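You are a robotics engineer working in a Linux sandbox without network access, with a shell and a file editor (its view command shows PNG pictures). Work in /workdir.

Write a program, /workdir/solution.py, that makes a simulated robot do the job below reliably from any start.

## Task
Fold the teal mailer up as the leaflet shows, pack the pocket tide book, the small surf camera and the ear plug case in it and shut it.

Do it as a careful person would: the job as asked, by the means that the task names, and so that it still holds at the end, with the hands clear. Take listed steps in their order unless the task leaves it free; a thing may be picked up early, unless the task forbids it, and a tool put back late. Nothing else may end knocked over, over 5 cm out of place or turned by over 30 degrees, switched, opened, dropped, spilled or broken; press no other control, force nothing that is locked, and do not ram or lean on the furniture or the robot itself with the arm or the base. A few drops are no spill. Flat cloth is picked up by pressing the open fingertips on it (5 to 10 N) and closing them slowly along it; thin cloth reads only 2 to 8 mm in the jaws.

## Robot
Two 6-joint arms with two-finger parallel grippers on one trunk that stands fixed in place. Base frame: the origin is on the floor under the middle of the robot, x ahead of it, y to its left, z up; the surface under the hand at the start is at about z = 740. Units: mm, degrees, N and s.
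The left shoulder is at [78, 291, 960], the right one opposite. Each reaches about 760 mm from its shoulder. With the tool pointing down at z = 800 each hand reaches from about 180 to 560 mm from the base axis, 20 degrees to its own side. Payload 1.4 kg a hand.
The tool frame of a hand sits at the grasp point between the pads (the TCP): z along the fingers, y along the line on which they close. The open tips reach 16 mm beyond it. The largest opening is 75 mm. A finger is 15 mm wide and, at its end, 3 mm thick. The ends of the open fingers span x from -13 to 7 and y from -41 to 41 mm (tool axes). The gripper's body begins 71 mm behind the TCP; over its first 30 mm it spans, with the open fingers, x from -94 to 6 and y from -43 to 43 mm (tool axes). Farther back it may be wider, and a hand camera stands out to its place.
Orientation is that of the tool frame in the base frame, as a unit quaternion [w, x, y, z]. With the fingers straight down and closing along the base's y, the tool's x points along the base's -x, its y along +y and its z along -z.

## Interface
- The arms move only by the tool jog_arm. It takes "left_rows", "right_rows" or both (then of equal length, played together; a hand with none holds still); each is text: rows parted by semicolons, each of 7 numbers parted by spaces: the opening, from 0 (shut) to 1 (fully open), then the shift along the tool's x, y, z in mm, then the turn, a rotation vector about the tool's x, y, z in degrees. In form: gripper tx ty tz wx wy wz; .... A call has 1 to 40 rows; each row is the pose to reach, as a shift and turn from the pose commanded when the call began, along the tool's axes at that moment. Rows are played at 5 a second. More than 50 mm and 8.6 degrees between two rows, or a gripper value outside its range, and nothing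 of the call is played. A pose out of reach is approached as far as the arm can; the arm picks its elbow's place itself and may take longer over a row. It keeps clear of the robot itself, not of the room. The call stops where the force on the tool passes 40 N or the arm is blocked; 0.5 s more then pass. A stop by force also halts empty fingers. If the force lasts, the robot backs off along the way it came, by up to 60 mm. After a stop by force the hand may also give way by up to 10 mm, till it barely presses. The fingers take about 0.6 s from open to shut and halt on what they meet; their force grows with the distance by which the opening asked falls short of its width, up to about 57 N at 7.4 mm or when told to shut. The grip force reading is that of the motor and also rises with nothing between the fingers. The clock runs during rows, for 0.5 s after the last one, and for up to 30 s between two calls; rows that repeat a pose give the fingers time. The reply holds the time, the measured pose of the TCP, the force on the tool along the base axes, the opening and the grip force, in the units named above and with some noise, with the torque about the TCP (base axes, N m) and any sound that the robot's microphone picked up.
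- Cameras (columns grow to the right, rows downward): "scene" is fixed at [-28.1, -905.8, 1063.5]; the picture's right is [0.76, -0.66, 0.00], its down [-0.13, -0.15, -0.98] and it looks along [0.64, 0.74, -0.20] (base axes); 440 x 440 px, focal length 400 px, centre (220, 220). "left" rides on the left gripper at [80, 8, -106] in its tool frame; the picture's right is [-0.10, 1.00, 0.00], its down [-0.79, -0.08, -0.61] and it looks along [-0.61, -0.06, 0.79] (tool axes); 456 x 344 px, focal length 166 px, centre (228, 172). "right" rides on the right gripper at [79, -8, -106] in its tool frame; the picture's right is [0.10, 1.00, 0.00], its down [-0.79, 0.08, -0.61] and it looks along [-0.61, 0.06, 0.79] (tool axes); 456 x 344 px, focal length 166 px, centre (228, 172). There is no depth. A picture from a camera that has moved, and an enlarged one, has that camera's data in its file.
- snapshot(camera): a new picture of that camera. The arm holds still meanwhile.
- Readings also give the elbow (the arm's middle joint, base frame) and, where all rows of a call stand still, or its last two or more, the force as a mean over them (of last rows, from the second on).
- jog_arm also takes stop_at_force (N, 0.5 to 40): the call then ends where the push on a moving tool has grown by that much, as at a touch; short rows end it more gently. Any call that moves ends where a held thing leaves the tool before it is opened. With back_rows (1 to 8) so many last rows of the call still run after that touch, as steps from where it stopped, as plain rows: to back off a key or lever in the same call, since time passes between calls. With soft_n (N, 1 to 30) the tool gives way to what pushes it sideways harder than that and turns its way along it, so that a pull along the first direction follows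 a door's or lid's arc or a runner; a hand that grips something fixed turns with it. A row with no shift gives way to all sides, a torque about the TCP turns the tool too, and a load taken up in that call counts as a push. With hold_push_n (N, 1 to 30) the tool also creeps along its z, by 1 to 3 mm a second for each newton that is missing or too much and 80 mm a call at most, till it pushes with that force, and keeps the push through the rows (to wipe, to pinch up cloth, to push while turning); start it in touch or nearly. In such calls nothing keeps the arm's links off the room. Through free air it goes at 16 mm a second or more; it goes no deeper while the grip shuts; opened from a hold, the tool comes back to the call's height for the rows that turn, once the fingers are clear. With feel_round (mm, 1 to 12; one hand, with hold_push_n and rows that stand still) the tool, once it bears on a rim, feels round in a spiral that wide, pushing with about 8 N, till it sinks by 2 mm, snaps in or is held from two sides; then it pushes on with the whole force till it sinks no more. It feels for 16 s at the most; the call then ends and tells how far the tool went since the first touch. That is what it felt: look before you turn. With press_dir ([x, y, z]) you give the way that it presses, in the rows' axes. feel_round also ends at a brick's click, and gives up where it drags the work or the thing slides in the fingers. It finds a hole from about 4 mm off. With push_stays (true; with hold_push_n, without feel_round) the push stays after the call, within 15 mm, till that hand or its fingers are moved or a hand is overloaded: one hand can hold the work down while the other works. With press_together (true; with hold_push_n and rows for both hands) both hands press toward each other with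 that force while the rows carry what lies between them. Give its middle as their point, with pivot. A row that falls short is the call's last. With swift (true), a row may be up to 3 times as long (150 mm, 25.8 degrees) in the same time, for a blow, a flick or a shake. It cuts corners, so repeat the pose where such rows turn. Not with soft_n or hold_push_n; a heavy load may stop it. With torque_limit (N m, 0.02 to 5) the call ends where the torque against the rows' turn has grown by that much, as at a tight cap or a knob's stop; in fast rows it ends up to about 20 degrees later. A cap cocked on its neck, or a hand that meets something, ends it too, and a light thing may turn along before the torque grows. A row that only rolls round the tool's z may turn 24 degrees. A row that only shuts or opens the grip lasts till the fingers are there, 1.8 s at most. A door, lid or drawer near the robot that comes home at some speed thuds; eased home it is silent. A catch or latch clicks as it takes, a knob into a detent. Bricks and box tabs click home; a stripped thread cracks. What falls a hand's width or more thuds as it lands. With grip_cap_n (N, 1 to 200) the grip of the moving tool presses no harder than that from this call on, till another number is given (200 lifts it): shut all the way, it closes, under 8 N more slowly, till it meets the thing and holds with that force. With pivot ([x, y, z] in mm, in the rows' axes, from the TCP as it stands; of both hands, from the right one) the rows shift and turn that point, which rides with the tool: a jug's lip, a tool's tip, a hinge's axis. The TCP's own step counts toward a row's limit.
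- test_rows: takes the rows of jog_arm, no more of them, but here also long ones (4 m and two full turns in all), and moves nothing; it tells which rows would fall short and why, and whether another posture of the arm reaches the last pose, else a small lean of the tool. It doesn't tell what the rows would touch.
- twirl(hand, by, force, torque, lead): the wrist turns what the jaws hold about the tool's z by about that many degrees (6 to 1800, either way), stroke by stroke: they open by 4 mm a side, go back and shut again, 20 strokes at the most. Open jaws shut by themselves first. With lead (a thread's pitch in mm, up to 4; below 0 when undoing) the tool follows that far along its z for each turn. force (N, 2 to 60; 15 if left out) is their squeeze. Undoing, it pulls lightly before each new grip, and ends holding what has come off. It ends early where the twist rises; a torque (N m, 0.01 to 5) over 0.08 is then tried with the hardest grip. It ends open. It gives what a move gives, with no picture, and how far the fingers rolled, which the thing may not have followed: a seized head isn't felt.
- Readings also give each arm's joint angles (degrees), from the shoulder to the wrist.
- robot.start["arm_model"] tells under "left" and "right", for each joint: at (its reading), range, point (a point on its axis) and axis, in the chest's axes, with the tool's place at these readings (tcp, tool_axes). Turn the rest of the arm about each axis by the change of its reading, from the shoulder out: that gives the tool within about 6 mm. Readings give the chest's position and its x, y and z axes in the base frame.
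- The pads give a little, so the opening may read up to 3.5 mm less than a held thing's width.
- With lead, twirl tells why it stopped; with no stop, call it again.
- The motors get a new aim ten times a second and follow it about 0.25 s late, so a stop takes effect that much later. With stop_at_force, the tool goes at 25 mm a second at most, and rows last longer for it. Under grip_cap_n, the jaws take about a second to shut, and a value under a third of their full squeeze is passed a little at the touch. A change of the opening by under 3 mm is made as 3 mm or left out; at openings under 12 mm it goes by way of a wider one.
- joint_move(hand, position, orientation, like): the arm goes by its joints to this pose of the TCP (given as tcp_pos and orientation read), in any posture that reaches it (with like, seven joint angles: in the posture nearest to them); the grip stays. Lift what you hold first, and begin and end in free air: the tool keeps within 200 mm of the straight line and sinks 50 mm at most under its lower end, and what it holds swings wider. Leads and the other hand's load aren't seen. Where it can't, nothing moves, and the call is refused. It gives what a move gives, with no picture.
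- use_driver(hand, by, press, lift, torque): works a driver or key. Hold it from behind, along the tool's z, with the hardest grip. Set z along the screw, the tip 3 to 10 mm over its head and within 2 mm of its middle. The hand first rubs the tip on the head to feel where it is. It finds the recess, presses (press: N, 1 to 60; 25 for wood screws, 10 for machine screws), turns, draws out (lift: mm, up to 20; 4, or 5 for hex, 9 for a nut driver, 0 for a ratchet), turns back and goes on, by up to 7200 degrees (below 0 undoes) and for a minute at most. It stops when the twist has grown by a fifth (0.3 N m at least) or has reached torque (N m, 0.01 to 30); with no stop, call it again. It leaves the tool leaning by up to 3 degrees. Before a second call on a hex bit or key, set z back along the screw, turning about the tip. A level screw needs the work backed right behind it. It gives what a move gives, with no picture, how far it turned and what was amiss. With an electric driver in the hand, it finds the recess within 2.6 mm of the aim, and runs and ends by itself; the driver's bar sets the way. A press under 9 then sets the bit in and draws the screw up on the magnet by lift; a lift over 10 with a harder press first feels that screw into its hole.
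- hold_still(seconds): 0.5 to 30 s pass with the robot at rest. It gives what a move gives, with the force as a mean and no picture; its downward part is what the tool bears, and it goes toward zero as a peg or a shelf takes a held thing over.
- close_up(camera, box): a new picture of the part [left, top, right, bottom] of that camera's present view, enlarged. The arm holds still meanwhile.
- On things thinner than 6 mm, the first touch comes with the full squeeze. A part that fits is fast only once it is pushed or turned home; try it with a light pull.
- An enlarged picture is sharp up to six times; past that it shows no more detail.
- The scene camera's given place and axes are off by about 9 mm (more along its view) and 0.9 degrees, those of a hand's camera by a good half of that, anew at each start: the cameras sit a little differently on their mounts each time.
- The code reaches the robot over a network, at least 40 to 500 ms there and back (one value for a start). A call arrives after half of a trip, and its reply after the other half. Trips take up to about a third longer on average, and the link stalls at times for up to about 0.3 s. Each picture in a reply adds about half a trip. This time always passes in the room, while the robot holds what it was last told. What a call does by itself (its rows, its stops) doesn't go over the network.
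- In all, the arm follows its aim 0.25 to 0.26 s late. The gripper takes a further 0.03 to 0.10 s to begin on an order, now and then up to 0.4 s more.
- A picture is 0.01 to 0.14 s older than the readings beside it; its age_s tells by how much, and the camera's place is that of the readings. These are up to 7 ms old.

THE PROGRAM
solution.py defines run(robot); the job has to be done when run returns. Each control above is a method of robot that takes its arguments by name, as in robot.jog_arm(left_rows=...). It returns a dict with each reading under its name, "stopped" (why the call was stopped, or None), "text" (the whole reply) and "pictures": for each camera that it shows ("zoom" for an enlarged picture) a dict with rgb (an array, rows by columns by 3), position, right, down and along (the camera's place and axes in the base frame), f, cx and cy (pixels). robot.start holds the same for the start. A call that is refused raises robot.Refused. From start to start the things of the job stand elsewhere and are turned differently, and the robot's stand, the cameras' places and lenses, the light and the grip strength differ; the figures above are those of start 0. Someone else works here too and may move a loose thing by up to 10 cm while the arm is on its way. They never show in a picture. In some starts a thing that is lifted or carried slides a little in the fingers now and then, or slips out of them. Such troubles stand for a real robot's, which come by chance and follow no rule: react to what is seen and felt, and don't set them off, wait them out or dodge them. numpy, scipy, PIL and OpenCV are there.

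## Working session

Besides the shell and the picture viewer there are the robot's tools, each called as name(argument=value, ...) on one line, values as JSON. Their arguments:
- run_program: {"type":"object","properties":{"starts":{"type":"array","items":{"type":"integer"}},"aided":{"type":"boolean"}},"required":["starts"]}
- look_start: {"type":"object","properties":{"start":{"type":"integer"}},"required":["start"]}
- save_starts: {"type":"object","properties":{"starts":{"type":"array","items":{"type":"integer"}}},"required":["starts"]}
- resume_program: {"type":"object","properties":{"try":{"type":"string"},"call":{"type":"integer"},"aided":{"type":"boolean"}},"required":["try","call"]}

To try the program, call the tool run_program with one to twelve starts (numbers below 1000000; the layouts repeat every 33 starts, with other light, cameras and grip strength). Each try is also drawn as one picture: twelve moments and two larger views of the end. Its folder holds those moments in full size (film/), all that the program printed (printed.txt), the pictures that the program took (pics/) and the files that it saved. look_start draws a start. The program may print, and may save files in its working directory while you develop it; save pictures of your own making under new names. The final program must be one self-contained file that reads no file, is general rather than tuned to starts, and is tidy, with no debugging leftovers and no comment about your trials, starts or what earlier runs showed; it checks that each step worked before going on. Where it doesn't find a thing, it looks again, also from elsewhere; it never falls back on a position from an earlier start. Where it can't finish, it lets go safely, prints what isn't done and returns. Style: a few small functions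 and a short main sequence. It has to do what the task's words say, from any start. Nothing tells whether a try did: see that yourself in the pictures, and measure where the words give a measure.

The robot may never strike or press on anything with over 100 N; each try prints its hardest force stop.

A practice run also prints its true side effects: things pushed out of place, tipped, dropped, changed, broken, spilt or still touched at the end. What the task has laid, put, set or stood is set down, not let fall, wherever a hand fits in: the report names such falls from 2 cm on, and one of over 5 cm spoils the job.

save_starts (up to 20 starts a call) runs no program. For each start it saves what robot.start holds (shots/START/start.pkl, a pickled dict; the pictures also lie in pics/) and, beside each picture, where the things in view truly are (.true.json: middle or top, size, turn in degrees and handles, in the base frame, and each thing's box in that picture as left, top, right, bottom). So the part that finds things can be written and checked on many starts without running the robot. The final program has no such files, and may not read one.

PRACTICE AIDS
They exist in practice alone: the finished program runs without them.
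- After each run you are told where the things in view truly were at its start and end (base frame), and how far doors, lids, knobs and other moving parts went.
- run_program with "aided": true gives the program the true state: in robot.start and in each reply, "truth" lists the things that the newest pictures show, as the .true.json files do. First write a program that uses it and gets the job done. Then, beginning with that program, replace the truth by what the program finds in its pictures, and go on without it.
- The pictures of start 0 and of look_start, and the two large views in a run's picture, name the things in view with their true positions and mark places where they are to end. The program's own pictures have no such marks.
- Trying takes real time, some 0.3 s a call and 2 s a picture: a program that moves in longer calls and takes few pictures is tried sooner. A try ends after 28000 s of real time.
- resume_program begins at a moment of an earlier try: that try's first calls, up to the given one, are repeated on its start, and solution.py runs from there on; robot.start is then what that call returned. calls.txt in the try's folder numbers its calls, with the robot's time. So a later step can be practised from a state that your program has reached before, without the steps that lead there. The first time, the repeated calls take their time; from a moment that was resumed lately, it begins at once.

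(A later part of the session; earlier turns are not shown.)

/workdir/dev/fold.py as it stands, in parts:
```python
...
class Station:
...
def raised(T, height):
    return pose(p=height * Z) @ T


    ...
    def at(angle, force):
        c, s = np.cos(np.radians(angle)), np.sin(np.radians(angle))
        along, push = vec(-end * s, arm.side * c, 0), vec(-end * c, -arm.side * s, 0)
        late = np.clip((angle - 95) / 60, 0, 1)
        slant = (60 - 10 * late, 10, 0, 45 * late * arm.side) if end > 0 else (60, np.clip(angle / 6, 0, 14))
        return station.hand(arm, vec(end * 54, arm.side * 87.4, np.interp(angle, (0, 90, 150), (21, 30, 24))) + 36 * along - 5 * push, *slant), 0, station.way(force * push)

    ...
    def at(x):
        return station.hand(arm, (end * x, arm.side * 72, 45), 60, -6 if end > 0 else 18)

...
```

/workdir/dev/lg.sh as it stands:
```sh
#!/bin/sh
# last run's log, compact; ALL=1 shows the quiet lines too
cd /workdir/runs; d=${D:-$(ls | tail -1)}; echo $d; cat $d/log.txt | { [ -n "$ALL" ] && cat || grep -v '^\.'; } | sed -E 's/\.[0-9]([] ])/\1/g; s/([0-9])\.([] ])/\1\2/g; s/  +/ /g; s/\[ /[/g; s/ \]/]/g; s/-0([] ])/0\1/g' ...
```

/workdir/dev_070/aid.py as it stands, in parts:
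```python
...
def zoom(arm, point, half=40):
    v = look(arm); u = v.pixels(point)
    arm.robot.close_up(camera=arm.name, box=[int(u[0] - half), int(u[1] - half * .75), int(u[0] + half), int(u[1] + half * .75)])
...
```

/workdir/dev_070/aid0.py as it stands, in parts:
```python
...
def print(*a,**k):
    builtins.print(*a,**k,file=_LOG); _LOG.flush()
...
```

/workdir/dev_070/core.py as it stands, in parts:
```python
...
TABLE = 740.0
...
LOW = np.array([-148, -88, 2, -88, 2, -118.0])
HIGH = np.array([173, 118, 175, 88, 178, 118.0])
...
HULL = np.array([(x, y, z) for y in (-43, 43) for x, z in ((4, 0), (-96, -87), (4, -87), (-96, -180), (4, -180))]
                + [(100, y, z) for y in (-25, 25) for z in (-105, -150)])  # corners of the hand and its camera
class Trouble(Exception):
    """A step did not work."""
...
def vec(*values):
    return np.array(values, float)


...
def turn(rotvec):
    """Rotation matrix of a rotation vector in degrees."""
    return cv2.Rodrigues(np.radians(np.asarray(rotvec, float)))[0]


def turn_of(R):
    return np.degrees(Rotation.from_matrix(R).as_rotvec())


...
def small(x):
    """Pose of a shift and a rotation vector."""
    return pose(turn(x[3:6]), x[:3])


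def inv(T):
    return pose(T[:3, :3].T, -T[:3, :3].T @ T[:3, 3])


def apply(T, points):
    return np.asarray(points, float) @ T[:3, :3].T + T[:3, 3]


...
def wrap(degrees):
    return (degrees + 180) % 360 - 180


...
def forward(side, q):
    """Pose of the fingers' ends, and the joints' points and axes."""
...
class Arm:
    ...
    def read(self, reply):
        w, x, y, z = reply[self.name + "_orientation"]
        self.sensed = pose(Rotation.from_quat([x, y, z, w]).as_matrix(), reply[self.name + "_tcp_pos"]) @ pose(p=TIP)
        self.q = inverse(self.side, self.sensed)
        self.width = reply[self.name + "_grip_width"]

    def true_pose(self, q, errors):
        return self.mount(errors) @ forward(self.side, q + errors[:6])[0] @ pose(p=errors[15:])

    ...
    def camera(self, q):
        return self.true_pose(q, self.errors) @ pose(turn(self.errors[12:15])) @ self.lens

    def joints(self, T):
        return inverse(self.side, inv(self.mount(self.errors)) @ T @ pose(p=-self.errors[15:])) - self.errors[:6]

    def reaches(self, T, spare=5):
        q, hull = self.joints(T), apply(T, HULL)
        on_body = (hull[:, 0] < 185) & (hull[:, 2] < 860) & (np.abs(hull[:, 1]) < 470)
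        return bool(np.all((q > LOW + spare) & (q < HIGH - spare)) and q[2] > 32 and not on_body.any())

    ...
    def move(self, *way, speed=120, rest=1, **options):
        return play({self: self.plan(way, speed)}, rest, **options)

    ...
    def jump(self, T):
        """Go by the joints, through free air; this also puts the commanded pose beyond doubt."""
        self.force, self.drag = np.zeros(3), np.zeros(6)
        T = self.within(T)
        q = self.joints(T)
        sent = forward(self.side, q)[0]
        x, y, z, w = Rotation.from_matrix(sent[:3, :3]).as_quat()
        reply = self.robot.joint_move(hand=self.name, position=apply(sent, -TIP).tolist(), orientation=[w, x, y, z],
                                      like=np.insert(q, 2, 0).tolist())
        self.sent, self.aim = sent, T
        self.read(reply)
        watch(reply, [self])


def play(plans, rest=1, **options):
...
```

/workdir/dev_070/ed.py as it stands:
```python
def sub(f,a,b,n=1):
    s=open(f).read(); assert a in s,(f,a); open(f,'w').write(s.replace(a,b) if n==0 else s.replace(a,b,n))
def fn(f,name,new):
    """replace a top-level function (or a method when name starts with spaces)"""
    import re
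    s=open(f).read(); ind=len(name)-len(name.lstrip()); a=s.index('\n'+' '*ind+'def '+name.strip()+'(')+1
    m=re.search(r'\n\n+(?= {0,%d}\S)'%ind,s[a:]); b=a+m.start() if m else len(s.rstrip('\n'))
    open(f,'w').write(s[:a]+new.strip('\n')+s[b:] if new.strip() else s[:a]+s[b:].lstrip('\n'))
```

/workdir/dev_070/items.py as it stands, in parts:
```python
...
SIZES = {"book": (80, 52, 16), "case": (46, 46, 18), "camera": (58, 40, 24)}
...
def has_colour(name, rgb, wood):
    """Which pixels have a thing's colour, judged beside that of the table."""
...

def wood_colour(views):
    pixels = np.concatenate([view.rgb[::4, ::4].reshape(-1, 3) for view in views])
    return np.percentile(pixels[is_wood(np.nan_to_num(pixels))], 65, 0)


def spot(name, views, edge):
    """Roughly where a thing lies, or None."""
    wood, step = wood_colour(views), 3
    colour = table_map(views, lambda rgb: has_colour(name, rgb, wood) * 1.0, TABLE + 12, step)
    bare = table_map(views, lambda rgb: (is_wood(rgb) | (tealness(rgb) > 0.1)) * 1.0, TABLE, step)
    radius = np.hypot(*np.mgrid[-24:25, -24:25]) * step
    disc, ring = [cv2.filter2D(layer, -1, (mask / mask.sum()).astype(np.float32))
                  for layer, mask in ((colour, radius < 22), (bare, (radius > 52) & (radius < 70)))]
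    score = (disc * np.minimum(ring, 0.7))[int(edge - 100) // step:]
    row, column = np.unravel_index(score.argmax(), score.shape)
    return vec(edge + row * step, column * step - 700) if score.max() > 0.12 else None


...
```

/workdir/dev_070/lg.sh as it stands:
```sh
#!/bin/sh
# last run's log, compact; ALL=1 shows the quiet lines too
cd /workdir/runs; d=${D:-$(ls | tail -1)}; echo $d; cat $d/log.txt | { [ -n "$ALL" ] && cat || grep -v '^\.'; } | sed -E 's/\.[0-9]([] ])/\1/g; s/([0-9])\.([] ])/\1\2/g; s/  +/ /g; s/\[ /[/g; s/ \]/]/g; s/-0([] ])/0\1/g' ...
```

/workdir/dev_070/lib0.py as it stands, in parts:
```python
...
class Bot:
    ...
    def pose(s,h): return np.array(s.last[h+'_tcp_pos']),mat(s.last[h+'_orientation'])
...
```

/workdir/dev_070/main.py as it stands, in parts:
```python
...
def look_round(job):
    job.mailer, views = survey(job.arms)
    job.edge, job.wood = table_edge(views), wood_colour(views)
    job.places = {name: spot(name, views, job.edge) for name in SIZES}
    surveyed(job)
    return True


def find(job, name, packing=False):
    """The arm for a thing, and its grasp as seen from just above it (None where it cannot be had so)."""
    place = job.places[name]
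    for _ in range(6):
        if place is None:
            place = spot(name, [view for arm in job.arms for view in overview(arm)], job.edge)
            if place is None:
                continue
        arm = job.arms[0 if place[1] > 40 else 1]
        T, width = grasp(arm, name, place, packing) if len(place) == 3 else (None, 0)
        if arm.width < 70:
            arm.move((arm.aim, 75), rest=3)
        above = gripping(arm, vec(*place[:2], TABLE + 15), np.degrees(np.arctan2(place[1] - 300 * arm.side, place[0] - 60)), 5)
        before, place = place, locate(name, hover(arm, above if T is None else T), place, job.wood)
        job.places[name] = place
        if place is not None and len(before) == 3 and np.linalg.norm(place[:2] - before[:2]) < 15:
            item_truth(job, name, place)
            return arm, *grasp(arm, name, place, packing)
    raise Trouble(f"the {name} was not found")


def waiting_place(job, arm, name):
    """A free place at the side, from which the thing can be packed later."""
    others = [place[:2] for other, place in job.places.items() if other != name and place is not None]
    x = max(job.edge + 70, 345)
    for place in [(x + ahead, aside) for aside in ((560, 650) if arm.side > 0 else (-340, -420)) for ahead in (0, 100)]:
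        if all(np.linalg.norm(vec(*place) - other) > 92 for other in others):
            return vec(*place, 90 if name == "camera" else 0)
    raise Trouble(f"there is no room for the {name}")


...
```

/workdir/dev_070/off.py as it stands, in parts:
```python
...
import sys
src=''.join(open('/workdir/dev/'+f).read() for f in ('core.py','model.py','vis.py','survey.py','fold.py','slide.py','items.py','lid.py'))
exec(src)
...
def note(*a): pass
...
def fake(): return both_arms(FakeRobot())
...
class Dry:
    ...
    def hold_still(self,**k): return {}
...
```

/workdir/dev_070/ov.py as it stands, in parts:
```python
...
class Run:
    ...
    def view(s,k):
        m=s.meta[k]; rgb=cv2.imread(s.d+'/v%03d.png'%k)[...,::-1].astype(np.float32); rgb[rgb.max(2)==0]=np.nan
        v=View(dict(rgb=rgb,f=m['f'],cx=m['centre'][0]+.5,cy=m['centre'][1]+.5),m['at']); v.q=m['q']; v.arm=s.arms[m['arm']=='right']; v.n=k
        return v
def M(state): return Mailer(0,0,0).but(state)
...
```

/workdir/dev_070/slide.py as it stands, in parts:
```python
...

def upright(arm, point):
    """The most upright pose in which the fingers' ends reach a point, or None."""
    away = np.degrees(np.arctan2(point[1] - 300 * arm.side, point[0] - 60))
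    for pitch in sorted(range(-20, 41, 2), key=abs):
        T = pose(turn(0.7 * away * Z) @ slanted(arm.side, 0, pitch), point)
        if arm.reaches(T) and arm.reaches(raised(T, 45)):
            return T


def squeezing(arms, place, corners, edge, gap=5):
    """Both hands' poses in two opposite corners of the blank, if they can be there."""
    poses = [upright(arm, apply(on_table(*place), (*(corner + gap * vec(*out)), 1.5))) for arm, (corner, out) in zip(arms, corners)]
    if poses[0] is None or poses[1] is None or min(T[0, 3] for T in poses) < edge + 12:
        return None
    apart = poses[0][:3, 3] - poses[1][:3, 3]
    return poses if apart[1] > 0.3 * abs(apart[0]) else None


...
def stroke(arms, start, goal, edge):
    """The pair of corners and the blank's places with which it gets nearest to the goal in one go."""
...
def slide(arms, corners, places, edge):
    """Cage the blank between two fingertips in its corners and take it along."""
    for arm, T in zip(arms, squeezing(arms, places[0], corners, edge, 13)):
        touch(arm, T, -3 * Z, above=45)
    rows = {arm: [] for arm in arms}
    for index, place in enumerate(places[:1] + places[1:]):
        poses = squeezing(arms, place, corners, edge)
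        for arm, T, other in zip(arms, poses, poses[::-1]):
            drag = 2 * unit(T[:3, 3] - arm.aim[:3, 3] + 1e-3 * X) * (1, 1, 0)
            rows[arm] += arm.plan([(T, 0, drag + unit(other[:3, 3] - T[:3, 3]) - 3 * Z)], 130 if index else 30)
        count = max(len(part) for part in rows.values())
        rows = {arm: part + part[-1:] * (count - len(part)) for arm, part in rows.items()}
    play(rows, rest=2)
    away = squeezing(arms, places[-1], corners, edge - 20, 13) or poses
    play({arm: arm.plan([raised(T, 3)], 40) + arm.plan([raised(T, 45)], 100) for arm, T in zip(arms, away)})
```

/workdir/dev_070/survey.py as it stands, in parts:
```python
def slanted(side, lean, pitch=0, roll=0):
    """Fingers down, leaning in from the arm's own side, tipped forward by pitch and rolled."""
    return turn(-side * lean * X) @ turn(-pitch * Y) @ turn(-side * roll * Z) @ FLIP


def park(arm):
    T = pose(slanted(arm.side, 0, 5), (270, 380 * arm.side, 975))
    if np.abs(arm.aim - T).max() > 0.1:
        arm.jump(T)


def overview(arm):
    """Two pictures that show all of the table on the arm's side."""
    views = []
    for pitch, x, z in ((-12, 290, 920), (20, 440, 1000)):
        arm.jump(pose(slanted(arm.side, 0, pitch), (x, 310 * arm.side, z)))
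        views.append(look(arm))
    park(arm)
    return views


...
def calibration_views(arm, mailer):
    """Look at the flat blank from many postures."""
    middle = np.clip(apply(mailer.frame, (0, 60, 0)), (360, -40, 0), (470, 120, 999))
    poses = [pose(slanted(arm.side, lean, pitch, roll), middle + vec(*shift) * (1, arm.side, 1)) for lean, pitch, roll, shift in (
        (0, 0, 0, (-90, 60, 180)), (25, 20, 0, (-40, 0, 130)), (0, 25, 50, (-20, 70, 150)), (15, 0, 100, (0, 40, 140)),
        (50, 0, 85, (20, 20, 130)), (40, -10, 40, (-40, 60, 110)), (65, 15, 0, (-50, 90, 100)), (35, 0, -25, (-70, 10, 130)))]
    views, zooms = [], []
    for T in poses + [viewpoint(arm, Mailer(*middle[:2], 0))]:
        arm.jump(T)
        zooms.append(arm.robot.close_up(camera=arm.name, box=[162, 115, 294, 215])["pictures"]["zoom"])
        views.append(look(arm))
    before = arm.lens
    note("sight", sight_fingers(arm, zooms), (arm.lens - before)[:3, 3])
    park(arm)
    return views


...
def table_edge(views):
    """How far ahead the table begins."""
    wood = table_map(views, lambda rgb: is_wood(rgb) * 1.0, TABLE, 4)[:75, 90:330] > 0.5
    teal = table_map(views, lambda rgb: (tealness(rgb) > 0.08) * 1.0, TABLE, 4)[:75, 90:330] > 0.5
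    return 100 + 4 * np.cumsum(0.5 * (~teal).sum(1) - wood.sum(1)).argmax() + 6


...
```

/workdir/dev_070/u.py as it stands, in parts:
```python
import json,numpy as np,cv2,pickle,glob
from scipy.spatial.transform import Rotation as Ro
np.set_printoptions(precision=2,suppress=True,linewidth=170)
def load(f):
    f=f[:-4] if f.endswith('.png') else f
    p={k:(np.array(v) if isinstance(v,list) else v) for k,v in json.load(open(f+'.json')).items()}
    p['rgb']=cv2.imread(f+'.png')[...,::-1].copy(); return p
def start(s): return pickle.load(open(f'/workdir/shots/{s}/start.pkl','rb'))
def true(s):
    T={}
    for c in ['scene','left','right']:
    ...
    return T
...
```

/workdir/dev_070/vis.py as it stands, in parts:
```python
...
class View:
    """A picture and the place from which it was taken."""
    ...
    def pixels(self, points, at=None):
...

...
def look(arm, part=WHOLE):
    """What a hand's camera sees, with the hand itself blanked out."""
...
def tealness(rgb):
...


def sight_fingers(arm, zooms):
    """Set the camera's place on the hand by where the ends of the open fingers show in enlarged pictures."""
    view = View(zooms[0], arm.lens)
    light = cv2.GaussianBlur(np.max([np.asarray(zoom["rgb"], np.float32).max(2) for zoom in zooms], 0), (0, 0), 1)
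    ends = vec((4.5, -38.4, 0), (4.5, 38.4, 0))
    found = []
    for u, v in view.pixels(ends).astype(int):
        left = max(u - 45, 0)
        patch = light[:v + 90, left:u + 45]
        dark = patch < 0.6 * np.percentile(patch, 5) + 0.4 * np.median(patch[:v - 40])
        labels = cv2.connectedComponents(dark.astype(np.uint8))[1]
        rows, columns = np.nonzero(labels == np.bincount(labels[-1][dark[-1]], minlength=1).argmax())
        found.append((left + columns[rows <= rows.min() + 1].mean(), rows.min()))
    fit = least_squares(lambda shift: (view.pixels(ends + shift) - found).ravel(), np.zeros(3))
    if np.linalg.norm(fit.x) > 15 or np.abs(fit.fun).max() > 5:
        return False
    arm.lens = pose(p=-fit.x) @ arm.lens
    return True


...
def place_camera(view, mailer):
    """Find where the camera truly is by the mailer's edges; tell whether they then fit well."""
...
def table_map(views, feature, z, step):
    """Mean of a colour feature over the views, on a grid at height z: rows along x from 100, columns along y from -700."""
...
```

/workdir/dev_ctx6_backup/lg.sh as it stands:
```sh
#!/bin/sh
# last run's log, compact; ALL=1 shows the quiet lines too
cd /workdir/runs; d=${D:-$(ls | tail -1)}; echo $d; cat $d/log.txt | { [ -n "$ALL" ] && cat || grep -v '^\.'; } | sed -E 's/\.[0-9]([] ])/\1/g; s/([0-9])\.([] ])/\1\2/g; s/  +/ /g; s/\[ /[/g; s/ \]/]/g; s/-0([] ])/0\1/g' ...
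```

resume_program(try="076_start22", call=68, aided=true)

```text
start 22: the program ran to its end; ended at 91 s after 36 calls; force stops 0; side effects: none; picture: runs/077_start22/film.png
truly, at the start (base frame, mm): teal mailer middle [420.0, 56.0, 741.0], turned -75.0 degrees; pocket tide book middle [670.0, 356.0, 748.0], turned 61.0 degrees; teal mailer inside top [424.0, 57.0, 743.0], turned -75.0 degrees; small surf camera middle [629.0, -203.0, 752.0], turned -35.0 degrees; ear plug case middle [448.0, 497.0, 749.0], turned 91.0 degrees; teal mailer right front ear middle [367.0, -73.0, 741.0], turned to -0.0 degrees (shut 90.0, open 0.0); teal mailer front wall middle [338.0, 34.0, 741.0], turned to -0.0 degrees (shut 90.0, open 0.0); teal mailer left inner wall middle [371.0, 241.0, 741.0], turned to 0.0 degrees (shut 90.0, open 0.0); teal mailer left wall top middle [380.0, 208.0, 741.0], turned to 0.0 degrees (shut 90.0, open 0.0); teal mailer left front ear middle [310.0, 142.0, 741.0], turned to -0.0 degrees (shut 90.0, open 0.0); teal mailer left outer wall middle [389.0, 175.0, 741.0], turned to -0.0 degrees (shut 90.0, open 0.0); teal mailer right outer wall middle [451.0, -62.0, 741.0], turned to -0.0 degrees (shut 90.0, open 0.0); teal mailer right wall top middle [460.0, -96.0, 741.0], turned to 0.0 degrees (shut 90.0, open 0.0); teal mailer right inner wall middle [469.0, -129.0, 741.0], turned to 0.0 degrees (shut 90.0, open 0.0); teal mailer left back ear middle [473.0, 185.0, 741.0], turned to 0.0 degrees (shut 90.0, open 0.0); teal mailer right back ear middle [530.0, -30.0, 741.0], turned to 0.0 degrees (shut 90.0, open 0.0)
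truly, at the end (base frame, mm): teal mailer middle [420.0, 56.0, 741.0], turned -75.0 degrees; pocket tide book middle [670.0, 356.0, 748.0], turned 61.0 degrees; teal mailer inside top [424.0, 57.0, 743.0], turned -75.0 degrees; small surf camera middle [629.0, -203.0, 752.0], turned -35.0 degrees; ear plug case middle [448.0, 497.0, 749.0], turned 91.0 degrees; teal mailer right lid wing middle [610.0, 0.0, 741.0], turned to 0.0 degrees (shut 90.0, open 0.0); teal mailer right back ear middle [530.0, -30.0, 741.0], turned to 0.0 degrees (shut 90.0, open 0.0); teal mailer back wall middle [503.0, 78.0, 741.0], turned to -0.0 degrees (shut 90.0, open 0.0); teal mailer lid middle [584.0, 99.0, 741.0], turned to -0.0 degrees (shut 90.0, open 0.0); teal mailer right outer wall middle [451.0, -62.0, 741.0], turned to -0.0 degrees (shut 90.0, open 0.0); teal mailer right wall top middle [460.0, -96.0, 741.0], turned to 0.0 degrees (shut 90.0, open 0.0); teal mailer tuck flap middle [661.0, 120.0, 741.0], turned to -0.0 degrees (shut 90.0, open 0.0); teal mailer right inner wall middle [469.0, -129.0, 741.0], turned to 0.0 degrees (shut 90.0, open 0.0); teal mailer left lid wing middle [558.0, 199.0, 741.0], turned to 0.0 degrees (shut 90.0, open 0.0); teal mailer left back ear middle [473.0, 185.0, 741.0], turned to 0.0 degrees (shut 90.0, open 0.0); teal mailer right front ear middle [367.0, -73.0, 741.0], turned to -0.0 degrees (shut 90.0, open 0.0)
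truly, parts that move: teal mailer right front ear turns from 90 (shut) to 0 (open) degrees: -0 at the start, -0 to -0 on the way, -0 at the end; teal mailer front wall turns from 90 (shut) to 0 (open) degrees: -0 at the start, -0 to -0 on the way, -0 at the end; teal mailer left inner wall turns from 90 (shut) to 0 (open) degrees: 0 at the start, 0 to 0 on the way, 0 at the end; teal mailer left wall top turns from 90 (shut) to 0 (open) degrees: 0 at the start, 0 to 0 on the way, 0 at the end; teal mailer left front ear turns from 90 (shut) to 0 (open) degrees: -0 at the start, -0 to -0 on the way, -0 at the end; teal mailer left outer wall turns from 90 (shut) to 0 (open) degrees: -0 at the start, -0 to -0 on the way, -0 at the end; teal mailer right outer wall turns from 90 (shut) to 0 (open) degrees: -0 at the start, -0 to -0 on the way, -0 at the end; teal mailer right wall top turns from 90 (shut) to 0 (open) degrees: 0 at the start, 0 to 0 on the way, 0 at the end
ERR KeyError('time_s')
```

```bash
cd /workdir/dev; cat > t23.py <<'E'
from ov import *
off.note=lambda *a:None
r=Run(sys.argv[1]); st=pickle.load(open('/workdir/runs/076_start22/stage01.pkl','rb')); m=M(st['mailer']); rng=np.random.default_rng(0)
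for k in range(len(r.meta)):
    v=r.view(k); g=v.at=v.arm.camera(v.q)
    for t in range(60):
        if place_camera(v,m): break
        v.at=g@small(rng.normal(size=6)*[25,25,25,6,6,6])
    T=v.at@inv(v.arm.lens); S=forward(v.arm.side,v.q)[0]; P=v.arm.true_pose(v.q,v.arm.errors)
    print(k,v.q.round(1),'dp',(T-S)[:3,3].round(),'rot',turn_of(T[:3,:3]@S[:3,:3].T).round(1),'res',(T-P)[:3,3].round())
E
python3 t23.py 77 | sed -E 's/\. /  /g; s/\.\]/]/g; s/ +/ /g'; tail -36 ../runs/077_start22/calls.txt | awk '{printf "%s:%s ", $2, substr($4,1,4)}'
```

```text
0 [ 37.8 52.4 45.2 65.9 77.5 -59.3] dp [-24 -34 -36] rot [-8.1 7.7 1.1] res [-15 -11 -31]
1 [ 37.8 53 44.2 66.6 77.5 -59.3] dp [-25 -35 -26] rot [-8 7.5 1.1] res [-16 -12 -21]
2 [ 37.8 52.9 44.9 66.9 77.5 -59.3] dp [-18 -30 -16] rot [-6.8 5.9 1.1] res [-10 -7 -12]
3 [ 37.8 53 44.6 67 77.5 -59.3] dp [-12 -26 -6] rot [-5.4 4.1 1.1] res [-3 -3 -1]
4 [ 37.7 53.1 44.3 67 77.5 -59.3] dp [-11 -25 -5] rot [-5.3 3.9 1 ] res [-3 -2 -0]
5 [42.3 60.3 37.3 74.4 88.5 3.8] dp [-17 -30 -1] rot [-5.2 1.7 1.5] res [-6 -1 -2]
6 [42.3 60.2 36.9 74.4 88.5 3.8] dp [-13 -31 -1] rot [-5.1 3 1.8] res [-2 -2 -2]
7 [42.3 60.2 37 74.4 88.5 3.8] dp [-13 -31 -1] rot [-5.2 2.9 1.8] res [-2 -2 -2]
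8 [42.3 60.2 37 74.4 88.5 3.8] dp [-13 -31 -1] rot [-5.1 2.9 1.8] res [-2 -2 -2]
9 [42.3 60.2 36.9 74.3 88.5 3.8] dp [-13 -31 -1] rot [-5.1 2.9 1.8] res [-2 -2 -2]
10 [39.7 59.8 39.7 68.7 88.6 1.5] dp [-16 -28 -2] rot [-5.2 3.1 1.9] res [-4 1 -2]
11 [39.7 59.6 39.6 68.6 88.8 1.5] dp [-18 -28 -3] rot [-5.3 3.4 1.9] res [-6 0 -2]
12 [39.7 59.6 39.7 68.5 88.7 1.5] dp [-17 -28 -3] rot [-5.3 3.3 1.9] res [-5 0 -2]
13 [39.7 59.6 39.7 68.5 88.7 1.5] dp [-17 -28 -4] rot [-5.4 3.3 1.9] res [-6 0 -2]
14 [39.6 59.5 39.8 68.5 88.7 1.5] dp [-17 -28 -3] rot [-5.3 3.3 1.9] res [-5 0 -2]
15 [36.8 59.5 37.5 63.4 88.7 -1 ] dp [-19 -30 -9] rot [-5 3.5 1.6] res [-7 -2 -4]
16 [36.8 59.4 37.5 63.3 88.7 -1 ] dp [-19 -29 -8] rot [-4.8 3.4 1.6] res [-6 -2 -4]
17 [36.8 59.4 37.5 63.3 88.7 -1 ] dp [-19 -29 -8] rot [-4.8 3.4 1.6] res [-6 -2 -4]
18 [36.8 59.5 37.4 63.3 88.7 -1.1] dp [-19 -29 -8] rot [-4.8 3.4 1.6] res [-6 -2 -4]
19 [36.8 59.5 37.4 63.3 88.7 -1.1] dp [-19 -30 -9] rot [-4.7 3.3 1.6] res [-6 -2 -4]
20 [33 60.3 48.9 37.2 93.8 11 ] dp [ -9 -17 -1] rot [-3.5 1.3 1 ] res [ 4 9 10]
21 [33.1 60.2 48.4 37.1 93.9 11.3] dp [-16 -22 -14] rot [-4.7 3.2 1 ] res [-3 5 -3]
22 [33.1 60.2 48.9 37.2 93.9 11.3] dp [-18 -23 -16] rot [-5.3 3.9 0.8] res [-6 4 -6]
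23 [33.1 60.2 48.8 37.2 93.9 11.3] dp [-19 -22 -16] rot [-5.5 3.9 0.6] res [-6 4 -5]
24 [33.1 60.1 49 37.2 93.9 11.3] dp [-19 -22 -15] rot [-5.5 3.9 0.6] res [-6 4 -5]
55.9:join 57.6:join 57.8:snap 58.2:snap 58.7:snap 59.1:snap 63.0:hold 63.3:snap 64.8:join 65.1:snap 65.4:snap 65.9:snap 66.3:snap 70.2:hold 70.4:snap 71.6:join 71.9:snap 72.2:snap 72.7:snap 73.1:snap 76.9:hold 77.2:snap 78.3:join 78.6:snap 79.0:snap 79.4:snap 79.8:snap 83.7:hold 83.9:snap 85.2:join 85.5:snap 85.9:snap 86.3:snap 86.7:snap 90.6:hold 90.8:snap 
```

```bash
cd /workdir/dev
D=076_start7 ALL=1 W=330 ./lg.sh 400 | grep -A22 "^stroke" | tail -32 | cut -c1-150; D=076_start7 ALL=1 W=430 ./lg.sh 400 | grep -A14 "OK raising the back"; D=076_start14 ALL=1 W=200 ./lg.sh 400 | grep -A14 "OK setting the case"
```

```text
stroke [376 -25 -22] [400 80 0]
.t121 l[263 94 789] e[-1 0 3] F[-4 3 1] w75
.t123 l[261 95 751] e[-2 0 0] F[0 -1 2] w0
.t125 l[262 94 746] e[-2 0 5] F[0 0 10] w0
 touch left -3 5.6
.t127 r[488 -142 788] e[0 3 2] F[-8 -3 0] w75
.t128 r[487 -143 752] e[-1 2 0] F[-1 0 2] w0
.t131 r[485 -144 745] e[-3 1 3] F[0 0 7] w0
 touch right -3 4.9
.t136 l[271 157 745] e[12 16 4] F[1 8 8] w0 r[544 21 747] e[3 2 6] F[1 -2 6] w0 M(419 98 -4 t0)
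.t138 l[252 150 786] e[1 1 0] F[-1 0 -2] w0 r[553 10 794] e[4 0 8] F[-5 -3 0] w0 M(416 95 -2 t0)
.t140 r[266 -380 977] e[-3 0 2] F[4 -2 2] w0
.t142 l[345 114 1004] e[0 -2 -3] F[0 -1 0] w0
.t144 l[274 382 974] e[4 2 0] F[1 -2 -1] w0
.t145 r[343 46 1013] e[-1 3 5] F[-4 -6 -3] w0
.t148 r[269 -381 975] e[0 -1 0] F[4 0 2] w0
 see (409 83 -3) err(3 2 -1)
OK placing the blank t148
.stage 5 147.7
.t150 r[411 63 808] e[0 3 4] F[-4 -2 1] w0
.t151 r[408 60 751] e[-1 0 -2] F[-4 0 3] w0
.t154 r[407 61 742] e[-2 1 -1] F[-1 -2 17] w0
 touch right -15 0.4
OK raising the back wall t218
.stage 6 218.0
.t221 l[311 257 995] e[0 0 0] F[3 -1 2] w0
.t225 l[372 94 802] e[1 1 -1] F[-2 2 0] w0
.t226 l[370 99 752] e[-1 1 -1] F[0 -1 1] w0
.t229 l[366 99 745] e[-5 0 1] F[-4 4 20] w0
 touch left -14 4.1
.t231 r[427 -29 785] e[0 2 1] F[-6 -3 0] w0 H[-3 2 18]
.t232 r[425 -31 754] e[-1 0 0] F[0 0 2] w30 H[-4 4 19]
.t234 r[423 -33 748] e[-3 -1 4] F[-1 0 10] w30 H[-3 2 19]
 touch right -5 4.5
.t236 r[426 -18 750] e[-1 4 6] F[-4 -10 4] w31 H[-4 3 20]
.t239 r[430 -14 753] e[0 0 0] F[4 -4 -1] w31 M(417 96 0 t0) |right hand out of reach, approached as far as the arm can: row 8 (row 8: the arm would meet the other arm; short by 5 mm and 6 degrees)
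TROUBLE raising the front wall a move was stopped: out of reach
.t240 r[430 -8 755] e[0 6 2] F[1 -5 0] w45
OK setting the case aside t70
.stage 2 69.7
.t71 r[365 -232 838] e[3 1 4] F[-2 -1 1] w75
 located camera [2 379 -245 122]
.t72 r[378 -245 820] e[0 0 1] F[-1 0 0] w75
 located camera [2 377 -244 121]
 err [1 1] -1
.t74 r[374 -246 762] e[-2 0 -1] F[-1 0 2] w75
.t77 r[376 -247 747] e[0 -1 3] F[-1 0 6] w0
TROUBLE setting the camera aside the camera was not between the jaws
.t78 l[272 382 974] e[2 2 0] F[1 1 1] w75
.t79 r[376 -246 747] e[0 0 0] F[2 0 9] w0
.t83 r[374 -246 897] e[-2 0 -9] F[3 1 -1] w0
.t84 r[273 -382 973] e[3 -2 -1] F[4 -1 1] w0
.t86 l[335 46 1009] e[0 0 1] F[-3 3 -3] w75
```

```bash
cd /workdir/runs; grep -h "out of reach," */log.txt | sed -E 's/^.*\|([a-z]+ hand out)/\1/' | sed -E 's/[0-9]+/N/g' | sort | uniq -c | sort -rn | cut -c1-420 | head -12; grep -h "out of reach," 076_start22/log.txt | cut -c1-520 | head -5
```

```text
     21 right hand out of reach, approached as far as the arm can: row N (row N: the arm would meet the other arm; short by N.N mm and N.N degrees)
      8 left hand out of reach, approached as far as the arm can: row N (row N: the arm would meet the other arm; short by N.N mm and N.N degrees)
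      1 right hand out of reach, approached as far as the arm can: row N (row N: the arm would meet the robot's body; short by N.N mm and N.N degrees)
      1 left hand out of reach, approached as far as the arm can: row N (row N: the arm would meet the robot's body; short by N.N mm and N.N degrees)
      1 left hand out of reach, approached as far as the arm can: row N (row N: joint N at its end (N is at the shoulder); short by N.N mm and N.N degrees) |stops so far: N, the hardest at N N
      1 left hand out of reach, approached as far as the arm can: row N (row N: joint N at its end (N is at the shoulder); short by N.N mm and N.N degrees)
      1   NOTE left hand out of reach, approached as far as the arm can: row N (row N: the arm would meet the robot's body; short by N.N mm and N.N degrees)
.t298 r[414.7 -24.  750.9] e[0. 0. 0.] F[ 5. -4. -2.] w31 M(405 80 0 t0) fr2 |right hand out of reach, approached as far as the arm can: row 6 (row 6: the arm would meet the other arm; short by 4.0 mm and 4.0 degrees)
.t338 r[394.7  31.6 813.4] e[0. 0. 0.] F[-0. -1. -2.] w30 |right hand out of reach, approached as far as the arm can: row 7 (row 7: the arm would meet the other arm; short by 11.0 mm and 0.0 degrees)
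.t376 r[415.2  70.8 774.3] e[0. 0. 0.] F[4. 3. 0.] w30 M(388 127 16 t0) |right hand out of reach, approached as far as the arm can: row 6 (row 6: the arm would meet the other arm; short by 6.0 mm and 5.0 degrees)
.t379 r[408.8  67.6 768.5] e[0. 0. 0.] F[3. 3. 0.] w44 |right hand out of reach, approached as far as the arm can: row 1 (row 1: the arm would meet the other arm; short by 13.0 mm and 1.0 degrees)
.t380 l[327.6 125.6 747.6] e[0. 0. 0.] F[-2.  2. 18.] w0 |left hand out of reach, approached as far as the arm can: row 1 (row 1: the arm would meet the other arm; short by 5.0 mm and 1.0 degrees)
```

```bash
cd /workdir/dev; cat ed.py t12.py; sed -n 1,30p off.py; cat > p1.py <<'E'
from ed import *
fn('vis.py','sight_fingers','''def sight_fingers(arm, zooms):
    """Set the camera's place on the hand by where the ends of the open fingers show in enlarged pictures."""
    view = View(zooms[0], arm.stated)
    light = cv2.GaussianBlur(np.max([np.asarray(zoom["rgb"], np.float32).max(2) for zoom in zooms], 0), (0, 0), 1)
    labels = cv2.connectedComponents((light < 0.6 * np.percentile(light, 5) + 0.4 * np.median(light)).astype(np.uint8))[1]
    ends, found = vec((4.5, -38.4, 0), (4.5, 38.4, 0)), []
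    for half in np.array_split(labels[-1], 2):
        rows, columns = np.nonzero(labels == np.bincount(half[half > 0], minlength=1).argmax())
        found.append((columns[rows <= rows.min() + 1].mean(), rows.min()))
    fit = least_squares(lambda shift: (view.pixels(ends + shift) - found).ravel(), np.zeros(3))
    note("sight", fit.x, fit.fun)
    if np.linalg.norm(fit.x) > 26 or np.abs(fit.fun).max() > 5:
        raise Trouble(f"the {arm.name} camera does not show its fingers")
    arm.lens = pose(p=-fit.x) @ arm.stated
''')
sub('survey.py','box=[162, 115, 294, 215]','box=[150, 102, 306, 220]')
sub('survey.py','''    before = arm.lens
    note("sight", sight_fingers(arm, zooms), (arm.lens - before)[:3, 3])
    park(arm)
''','''    park(arm)
    sight_fingers(arm, zooms)
''')
sub('survey.py','''    views, zooms = [], []
    for T in poses''','''    views, zooms = [], []
    arm.move((arm.aim, 75), rest=3)
    for T in poses''')
fn('survey.py','overview','''def overview(arm):
    """Three pictures that show all of the table on the arm's side."""
    views = []
    for pitch, x, z in ((-12, 290, 920), (20, 440, 1000)):
        arm.jump(pose(slanted(arm.side, 0, pitch), (x, 310 * arm.side, z)))
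        views.append(look(arm))
    park(arm)
    return views + [look(arm)]
''')
fn('survey.py','is_wood','''def wood_colour(views):
    """The colour of the bare table."""
    rgb = np.stack([table_map(views, lambda rgb: rgb[..., channel], TABLE, 8)[35:60, 20:160] for channel in range(3)], -1)
    return np.median(rgb[tealness(rgb) < -0.03], 0)


def is_wood(rgb, wood):
    red, green, _ = np.moveaxis(rgb / wood, -1, 0)
    return (red > 0.68) & (np.abs(green - red) < 0.2)
''')
fn('survey.py','table_edge','''def table_edge(views, wood):
    """How far ahead the table begins."""
    bare = table_map(views, lambda rgb: np.where(tealness(rgb) > 0.08, 0, is_wood(rgb, wood) - 0.5), TABLE, 4)[:75]
    note('edges', [102 + 4 * np.cumsum(bare[:, a:a + 75].sum(1)).argmin() for a in (60, 170, 280)])
    return 104 + 4 * np.cumsum(bare[:, 110:290].sum(1)).argmin()
''')
s=open('items.py').read(); a=s.index('def wood_colour'); b=s.index('def spot'); open('items.py','w').write(s[:a]+s[b:])
fn('items.py','spot','''def spot(name, views, edge, wood):
    """Roughly where a thing lies, or None."""
    step = 3
    colour = table_map(views, lambda rgb: has_colour(name, rgb, wood) * 1.0, TABLE + 12, step)
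    bare = table_map(views, lambda rgb: (is_wood(rgb, wood) | (tealness(rgb) > 0.1)) * 1.0, TABLE, step)
    radius = np.hypot(*np.mgrid[-24:25, -24:25]) * step
    disc, ring = [cv2.filter2D(layer, -1, (mask / mask.sum()).astype(np.float32))
                  for layer, mask in ((colour, radius < 22), (bare, (radius > 52) & (radius < 70)))]
    score = (disc * np.clip((ring - 0.45) / 0.2, 0, 1))[int(edge - 100) // step:]
    row, column = np.unravel_index(score.argmax(), score.shape)
    note('  spot', name, '%.2f' % score.max())
    return vec(edge + row * step, column * step - 700) if score.max() > 0.1 else None
''')
sub('main.py','''    job.edge, job.wood = table_edge(views), wood_colour(views)
    job.places = {name: spot(name, views, job.edge) for name in SIZES}''','''    job.wood = wood_colour(views)
    job.edge = table_edge(views, job.wood)
    job.places = {name: spot(name, views, job.edge, job.wood) for name in SIZES}''')
sub('main.py','overview(arm)], job.edge)','overview(arm)], job.edge, job.wood)')
E
python3 p1.py; cat > t20.py <<'E'
from ov import *
off.note=print
for d in sys.argv[1:]:
    r=Run(d); wide=[r.view(k) for k in range(4)]
    for v in wide: v.at=v.arm.camera(v.q)
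    w=wood_colour(wide); e=table_edge(wide,w); print(d,w,e,[spot(n,wide,e,w) for n in SIZES])
E
python3 t20.py 076_start0 076_start22 076_start7 076_start14 070_start18 | tr '\n' ' ' | sed -E 's/np.int64//g; s/array//g; s/edges/\nedges/g; s/ +/ /g'
```

```text
def sub(f,a,b,n=1):
    s=open(f).read(); assert a in s,(f,a); open(f,'w').write(s.replace(a,b) if n==0 else s.replace(a,b,n))
def fn(f,name,new):
    """replace a top-level function (or a method when name starts with spaces)"""
    import re
    s=open(f).read(); ind=len(name)-len(name.lstrip()); a=s.index('\n'+' '*ind+'def '+name.strip()+'(')+1
    m=re.search(r'\n\n+(?= {0,%d}\S)'%ind,s[a:]); b=a+m.start() if m else len(s.rstrip('\n'))
    open(f,'w').write(s[:a]+new.strip('\n')+s[b:] if new.strip() else s[:a]+s[b:].lstrip('\n'))
from off import *
from u import start,true
import json
arms=fake(); E=json.load(open('edges.json'))
for n in range(33):
    m=true(n)['teal mailer']; edge=E[str(n)][0]; edge=edge if edge==edge and edge>150 else 185
    p=vec(*m['centre'][:2],m['yaw']); x0=max(edge+140,400); goal=vec(x0,80-(x0-400)*.66,0); s='%2d'%n
    for k in range(8):
        if np.all(np.abs(vec(*(goal-p)[:2],wrap(p[2])))<(15,25,8)): s+=' OK'; break
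        aim=goal if abs(wrap(p[2]))<30 else vec(max(x0,405),135,0)
        c,pl=stroke(arms,p,aim,edge)
        if c is None: s+=' STUCK'; break
        p=pl[-1]; s+=' (%.0f %.0f %.0f)'%(p[0],p[1],wrap(p[2]))
    print(s)
"""offline helpers: fake arms, clearance of hand vs mailer, drawing"""
import sys
src=''.join(open('/workdir/dev/'+f).read() for f in ('core.py','model.py','vis.py','survey.py','fold.py','slide.py','items.py','lid.py'))
exec(src)
np.set_printoptions(precision=1, suppress=True, linewidth=200)
def note(*a): pass
def watch(*a): pass
class FakeRobot:
    start={s+k:v for s,y in (('left',150),('right',-150)) for k,v in (('_orientation',[0,0,1,0]),('_tcp_pos',[300,y,950]),('_grip_width',75))}
def fake(): return both_arms(FakeRobot())
def hand_parts(opening):
    parts=[]
    prof=[(0,-5,2.5),(30,-32,8),(45,-46,14),(60,-68,20),(78,-92,26)]
    for s in (1,-1):
        for (z0,x0,t0),(z1,x1,t1) in zip(prof,prof[1:]):
            parts.append(np.array([(x,s*(opening/2+y),-z) for z,xx,t in ((z0,x0,t0),(z1,x1,t1)) for x in (4.5,xx) for y in (0,min(t,max(43-opening/2,5+t/3)))]))
    parts.append(np.array([(x,y,-z) for z in (80,190) for x in (4,-96) for y in (-43,43)],float))
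    parts.append(np.array([(x,y,-z) for z in (105,150) for x in (4,100) for y in (-25,25)],float))
    return parts
def cloud(opening):
    out=[];lab=[]
    for i,p in enumerate(hand_parts(opening)):
        n=9 if i<8 else 15
        g=np.linspace(0,1,n); a,b,c=[v.ravel()[:,None] for v in np.meshgrid(g,g,g,indexing='ij')]
        keep=((a%1==0)|(b%1==0)|(c%1==0)).ravel()
        P=p.reshape(2,2,2,3); q=0
        for u in (0,1):
            for v in (0,1):
                for w in (0,1): q=q+P[u,v,w]*(a if u else 1-a)*(b if v else 1-b)*(c if w else 1-c)
        out.append(q[keep])

edges [(314), (314), (314)] spot book 0.61 spot case 0.91 spot camera 0.75 076_start0 [231.5 173.9 109.8] 312 [([465., 443.]), ([432., 230.]), ([ 816., -418.])] 
edges [(298), (398), (306)] spot book 0.77 spot case 0.90 spot camera 0.58 076_start22 [186. 135.4 84.5] 308 [([641., 326.]), ([440., 491.]), ([ 602., -205.])] 
edges [(202), (214), (246)] spot book 0.63 spot case 0.86 spot camera 0.88 076_start7 [229.8 172.2 109.5] 216 [([465., 296.]), ([342., 299.]), ([ 387., -700.])] 
edges [(214), (222), (234)] spot book 0.69 spot case 0.89 spot camera 0.67 076_start14 [178.9 130.4 78.2] 224 [([581., 224.]), ([467., 347.]), ([ 368., -232.])] 
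edges [(238), (230), (226)] spot book 0.69 spot case 0.86 spot camera 0.68 070_start18 [173.9 133.1 84. ] 232 [([634., 287.]), ([301., 311.]), ([ 421., -286.])] 
```

```bash
cd /workdir/dev; cat > p2.py <<'E'
from ed import *
sub('survey.py','''    red, green, _ = np.moveaxis(rgb / wood, -1, 0)
    return (red > 0.68) & (np.abs(green - red) < 0.2)''','''    red, green, blue = np.moveaxis(rgb / wood, -1, 0)
    return (red > 0.68) & (np.abs(green - red) < 0.2) & (blue < red + 0.35)''')
sub('survey.py','''    note('edges', [102 + 4 * np.cumsum(bare[:, a:a + 75].sum(1)).argmin() for a in (60, 170, 280)])
''','')
sub('items.py','''    score = (disc * np.clip((ring - 0.45) / 0.2, 0, 1))[int(edge - 100) // step:]
    row, column = np.unravel_index(score.argmax(), score.shape)
    note('  spot', name, '%.2f' % score.max())
    return vec(edge + row * step, column * step - 700) if score.max() > 0.1 else None''','''    x, y = np.meshgrid(100 + step * np.arange(len(disc)), step * np.arange(disc.shape[1]) - 700, indexing="ij")
    score = disc * np.clip((ring - 0.45) / 0.2, 0, 1) * (x > edge) * (y > -620) * (np.hypot(x - 60, np.abs(y) - 300) < 720)
    note('  spot', name, '%.2f' % score.max())
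    return vec(x.flat[score.argmax()], y.flat[score.argmax()]) if score.max() > 0.1 else None''')
sub('main.py','x = max(job.edge + 70, 345)','x = max(job.edge + 90, 345)')
# arms
sub('core.py','''    def reaches(self, T, spare=5):
        q, hull = self.joints(T), apply(T, HULL)
        on_body = (hull[:, 0] < 185) & (hull[:, 2] < 860) & (np.abs(hull[:, 1]) < 470)
        return bool(np.all((q > LOW + spare) & (q < HIGH - spare)) and q[2] > 32 and not on_body.any())''','''    def reaches(self, T, elbow=32):
        q, hull = self.joints(T), apply(T, HULL)
        on_body = (hull[:, 0] < 185) & (hull[:, 2] < 860) & (np.abs(hull[:, 1]) < 470)
        return bool(np.all((q > LOW + 5) & (q < HIGH - 5)) and q[2] > elbow and not on_body.any())''')
sub('core.py','''        self.sent, self.aim = sent, T
        self.read(reply)
''','''        self.sent, self.aim = sent, T
        if max(q[1], self.q[1]) > 42:       # a stretched arm takes longer to settle
            reply = self.robot.hold_still(seconds=1.2)
        self.read(reply)
''')
fn('slide.py','upright','''def upright(arm, point):
    """The most upright pose in which the fingers' ends reach a point, if possible with a well bent elbow, or None."""
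    away = np.degrees(np.arctan2(point[1] - 300 * arm.side, point[0] - 60))
    for elbow, pitch in [(55, pitch) for pitch in sorted(range(-20, 31, 2), key=abs)] + [(45, 32), (45, 36), (36, 40)]:
        T = pose(turn(0.7 * away * Z) @ slanted(arm.side, 0, pitch), point)
        if arm.reaches(T, elbow) and arm.reaches(raised(T, 45)):
            return T
''')
sub('slide.py','130 if index else 30','55 if index else 30')
sub('slide.py','edge + 12','edge + 18')
E
python3 p2.py; python3 t20.py 076_start0 076_start22 076_start7 076_start14 070_start18 | tr '\n' ' ' | sed -E 's/np.int64//g; s/array//g; s/spot book/\nbook/g; s/ +/ /g'; cat edges.json | cut -c1-900; cat > t12.py <<'E'
from off import *
from u import start,true
import json
from multiprocessing import Pool
arms=fake(); E=json.load(open('edges.json')); K=float(sys.argv[1])
def one(n):
    m=true(n)['teal mailer']; edge=E[str(n)][0]; edge=edge if edge==edge and edge>150 else 185
    p=vec(*m['centre'][:2],m['yaw'])-(12,0,0); edge-=8; x0=max(edge+K,400); goal=vec(x0,80-(x0-400)*.6,0); s='%2d e%d (%.0f %.0f %.0f)'%(n,edge,*p)
    for k in range(8):
        if np.all(np.abs(vec(*(goal-p)[:2],wrap(p[2])))<(15,25,8)): s+=' OK'; break
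        aim=goal if abs(wrap(p[2]))<30 else vec(x0+5,135,0)
        c,pl=stroke(arms,p,aim,edge)
        if c is None: s+=' STUCK'; break
        p=pl[-1]; s+=' (%.0f %.0f %.0f)'%(p[0],p[1],wrap(p[2]))
    return s
print(*Pool().map(one,range(33)),sep='\n')
E
nproc; time python3 t12.py 122
```

```text
 
book 0.61 spot case 0.91 spot camera 0.51 076_start0 [231.5 173.9 109.8] 312 [([463., 443.]), ([430., 230.]), ([ 586., -304.])] 
book 0.77 spot case 0.90 spot camera 0.58 076_start22 [186. 135.4 84.5] 308 [([640., 326.]), ([439., 491.]), ([ 601., -205.])] 
book 0.63 spot case 0.86 spot camera 0.37 076_start7 [229.8 172.2 109.5] 216 [([463., 296.]), ([340., 299.]), ([ 307., -388.])] 
book 0.69 spot case 0.89 spot camera 0.67 076_start14 [178.9 130.4 78.2] 224 [([580., 224.]), ([466., 347.]), ([ 367., -232.])] 
book 0.69 spot case 0.86 spot camera 0.68 070_start18 [173.9 133.1 84. ] 232 [([634., 287.]), ([301., 311.]), ([ 421., -286.])] {"0": [311.5832245041757, -1.1981487289938944], "1": [227.55536451741426, -0.02965978351563074], "2": [212.98772428029872, 0.35294998774013464], "3": [258.3674594599653, -0.7354673143159055], "4": [160.9836367713142, -2.2554028972606797], "5": [NaN, NaN], "6": [NaN, NaN], "7": [207.399250904313, -6.847726316580042], "8": [235.0046461459027, 3.998572527311627], "9": [NaN, NaN], "10": [260.8741771867877, 0.6404299187291748], "11": [NaN, NaN], "12": [174.61115820259639, -3.244982655236034], "13": [255.02973795959358, 2.468706806989695], "14": [222.16067421824303, -2.0482594289870755], "15": [239.55971508336893, -2.2458588715151624], "16": [327.35453868607004, -0.12420963916892923], "17": [NaN, NaN], "18": [217.87889304902887, -0.6935769360218156], "19": [269.95788187313485, -1.3924392521992899], "20": [225.65065468789064, -1.5291446213472817],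 "21": [NaN, NaN], "22": [331.9226360603761, -0.
2
 0 e303 (498 -36 142) (431 135 92) (431 135 23) STUCK
 1 e219 (441 200 -178) (405 135 -128) (405 135 0) (400 80 0) OK
 2 e204 (386 -26 -48) (405 135 0) (400 80 0) OK
 3 e250 (383 125 -108) (405 135 0) (400 80 0) OK
 4 e152 (510 -15 123) (405 135 5) (400 80 0) OK
 5 e177 (321 43 44) (405 135 4) (400 80 0) OK
 6 e177 (309 35 -76) (405 135 0) (400 80 0) OK
 7 e199 (372 -16 -21) (400 80 0) OK
 8 e227 (462 177 -142) (405 135 -92) (405 135 -0) (400 80 0) OK
 9 e177 (382 -67 -76) (405 135 0) (400 80 0) OK
10 e252 (443 133 -82) (405 135 0) (400 80 0) OK
11 e177 (389 217 -132) (405 135 -82) (405 135 0) (400 80 0) OK
12 e166 (276 -13 -73) (405 135 0) (400 80 0) OK
13 e247 (421 -20 -111) (405 135 -5) (400 80 0) OK
14 e214 (380 20 -118) (405 135 -0) (400 80 0) OK
15 e231 (385 -41 -68) (405 135 -0) (400 80 0) OK
16 e319 (467 114 -151) (446 135 -101) (446 135 0) (441 55 0) OK
17 e177 (469 127 56) (405 135 5) (400 80 0) OK
18 e209 (421 79 175) (405 135 125) (405 135 5) (400 80 0) OK
19 e261 (497 -9 52) (405 135 14) STUCK
20 e217 (425 218 -124) (405 135 0) (400 80 0) OK
21 e177 (494 23 28) (400 80 0) OK
22 e323 (408 56 -75) (451 135 0) (446 52 0) OK
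23 e177 (352 126 129) (405 135 79) (405 135 5) (400 80 0) OK
24 e177 (440 -22 56) (405 135 5) (400 80 0) OK
25 e177 (463 101 102) (405 135 5) (400 80 0) OK
26 e177 (412 158 -13) (400 80 0) OK
27 e221 (443 101 -73) (405 135 0) (400 80 0) OK
28 e177 (259 6 -79) (405 135 0) (400 80 0) OK
29 e177 (308 195 46) (405 135 5) (400 80 0) OK
30 e212 (471 96 152) (405 135 102) (405 135 5) (400 80 0) OK
31 e179 (481 -45 3) (400 80 0) OK
32 e219 (402 -1 -32) (405 135 0) (400 80 0) OK
real	0m7.288s
user	0m12.710s
sys	0m0.086s
```

```bash
cd /workdir/dev; for k in 140 150; do python3 t12.py $k | grep -E "STUCK|e2[5-9]|e3"; done
```

```text
 0 e303 (498 -36 142) (449 135 92) (449 135 14) STUCK
 3 e250 (383 125 -108) (405 135 0) (400 80 0) OK
10 e252 (443 133 -82) (405 135 0) (400 80 0) OK
16 e319 (467 114 -151) (464 135 -101) (464 135 -5) (459 44 0) OK
19 e261 (497 -9 52) (407 135 14) STUCK
22 e323 (408 56 -75) (469 135 -14) (464 42 0) OK
 0 e303 (498 -36 142) (459 135 92) (459 135 5) STUCK
 3 e250 (383 125 -108) (405 135 0) (400 80 0) OK
10 e252 (443 133 -82) (408 135 0) (403 78 0) OK
16 e319 (467 114 -151) (474 135 -101) (474 135 -9) (469 38 -9) (469 38 0) OK
19 e261 (497 -9 52) (417 135 5) (412 73 0) OK
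22 e323 (408 56 -75) (479 135 -9) (474 36 -9) (474 36 0) OK
```

```bash
cd /workdir/dev; sed -i 's/vec(x0+5,135,0)/vec(x0+5,135-(x0-400),0)/' t12.py; sed -i 's/edge + 18/edge + 15/' slide.py; for k in 150 ; do python3 t12.py $k | grep -E "STUCK|e2[5-9]|e3"; done; cat > t12b.py <<'E'
from off import *
from u import start,true
import json
from multiprocessing import Pool
arms=fake(); E=json.load(open('edges.json')); K=float(sys.argv[1])
def one(seed):
    n=seed%33; rng=np.random.default_rng(seed)
    m=true(n)['teal mailer']; edge=E[str(n)][0]; edge=edge if edge==edge and edge>150 else 185
    d=rng.normal()*8-10
    p=vec(*m['centre'][:2],m['yaw'])+(d,0,0); edge+=d+rng.normal()*6; x0=max(edge+K,400); goal=vec(x0,80-(x0-400)*.6,0); s='%2d e%d (%.0f %.0f %.0f)'%(n,edge,*p)
    for k in range(8):
        if np.all(np.abs(vec(*(goal-p)[:2],wrap(p[2])))<(15,25,8)): s+=' OK'; break
        aim=goal if abs(wrap(p[2]))<30 else vec(x0+5,135-(x0-400),0)
        c,pl=stroke(arms,p,aim,edge)
        if c is None: s+=' STUCK'+('ok' if np.all(np.abs(vec(*(goal-p)[:2],wrap(p[2])))<(30,40,18)) else '!'); break
        p=pl[-1]+rng.normal(size=3)*(9,9,4); s+=' (%.0f %.0f %.0f)'%(p[0],p[1],wrap(p[2]))
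    return s
R=Pool().map(one,range(264)); print(*sorted(r for r in R if not r.endswith('OK')),sep='\n'); print(np.mean([r.count('(')-1 for r in R]))
E
python3 t12b.py 152
```

```text
 0 e303 (498 -36 142) (459 81 92) (459 81 5) (454 48 0) OK
 3 e250 (383 125 -108) (405 135 0) (400 80 0) OK
10 e252 (443 133 -82) (408 132 0) (403 78 0) OK
16 e319 (467 114 -151) (474 66 -101) (474 66 -5) (469 38 0) OK
19 e261 (497 -9 52) (417 123 5) (412 73 0) OK
22 e323 (408 56 -75) (479 61 0) (474 36 0) OK
 3 e266 (390 125 -108) (432 107 -60) (431 116 5) (401 88 12) STUCKok
10 e256 (440 133 -82) (423 131 4) (395 80 10) STUCKok
19 e247 (490 -9 52) (393 136 11) STUCK!
28 e151 (248 6 -79) STUCK!
2.2613636363636362
```

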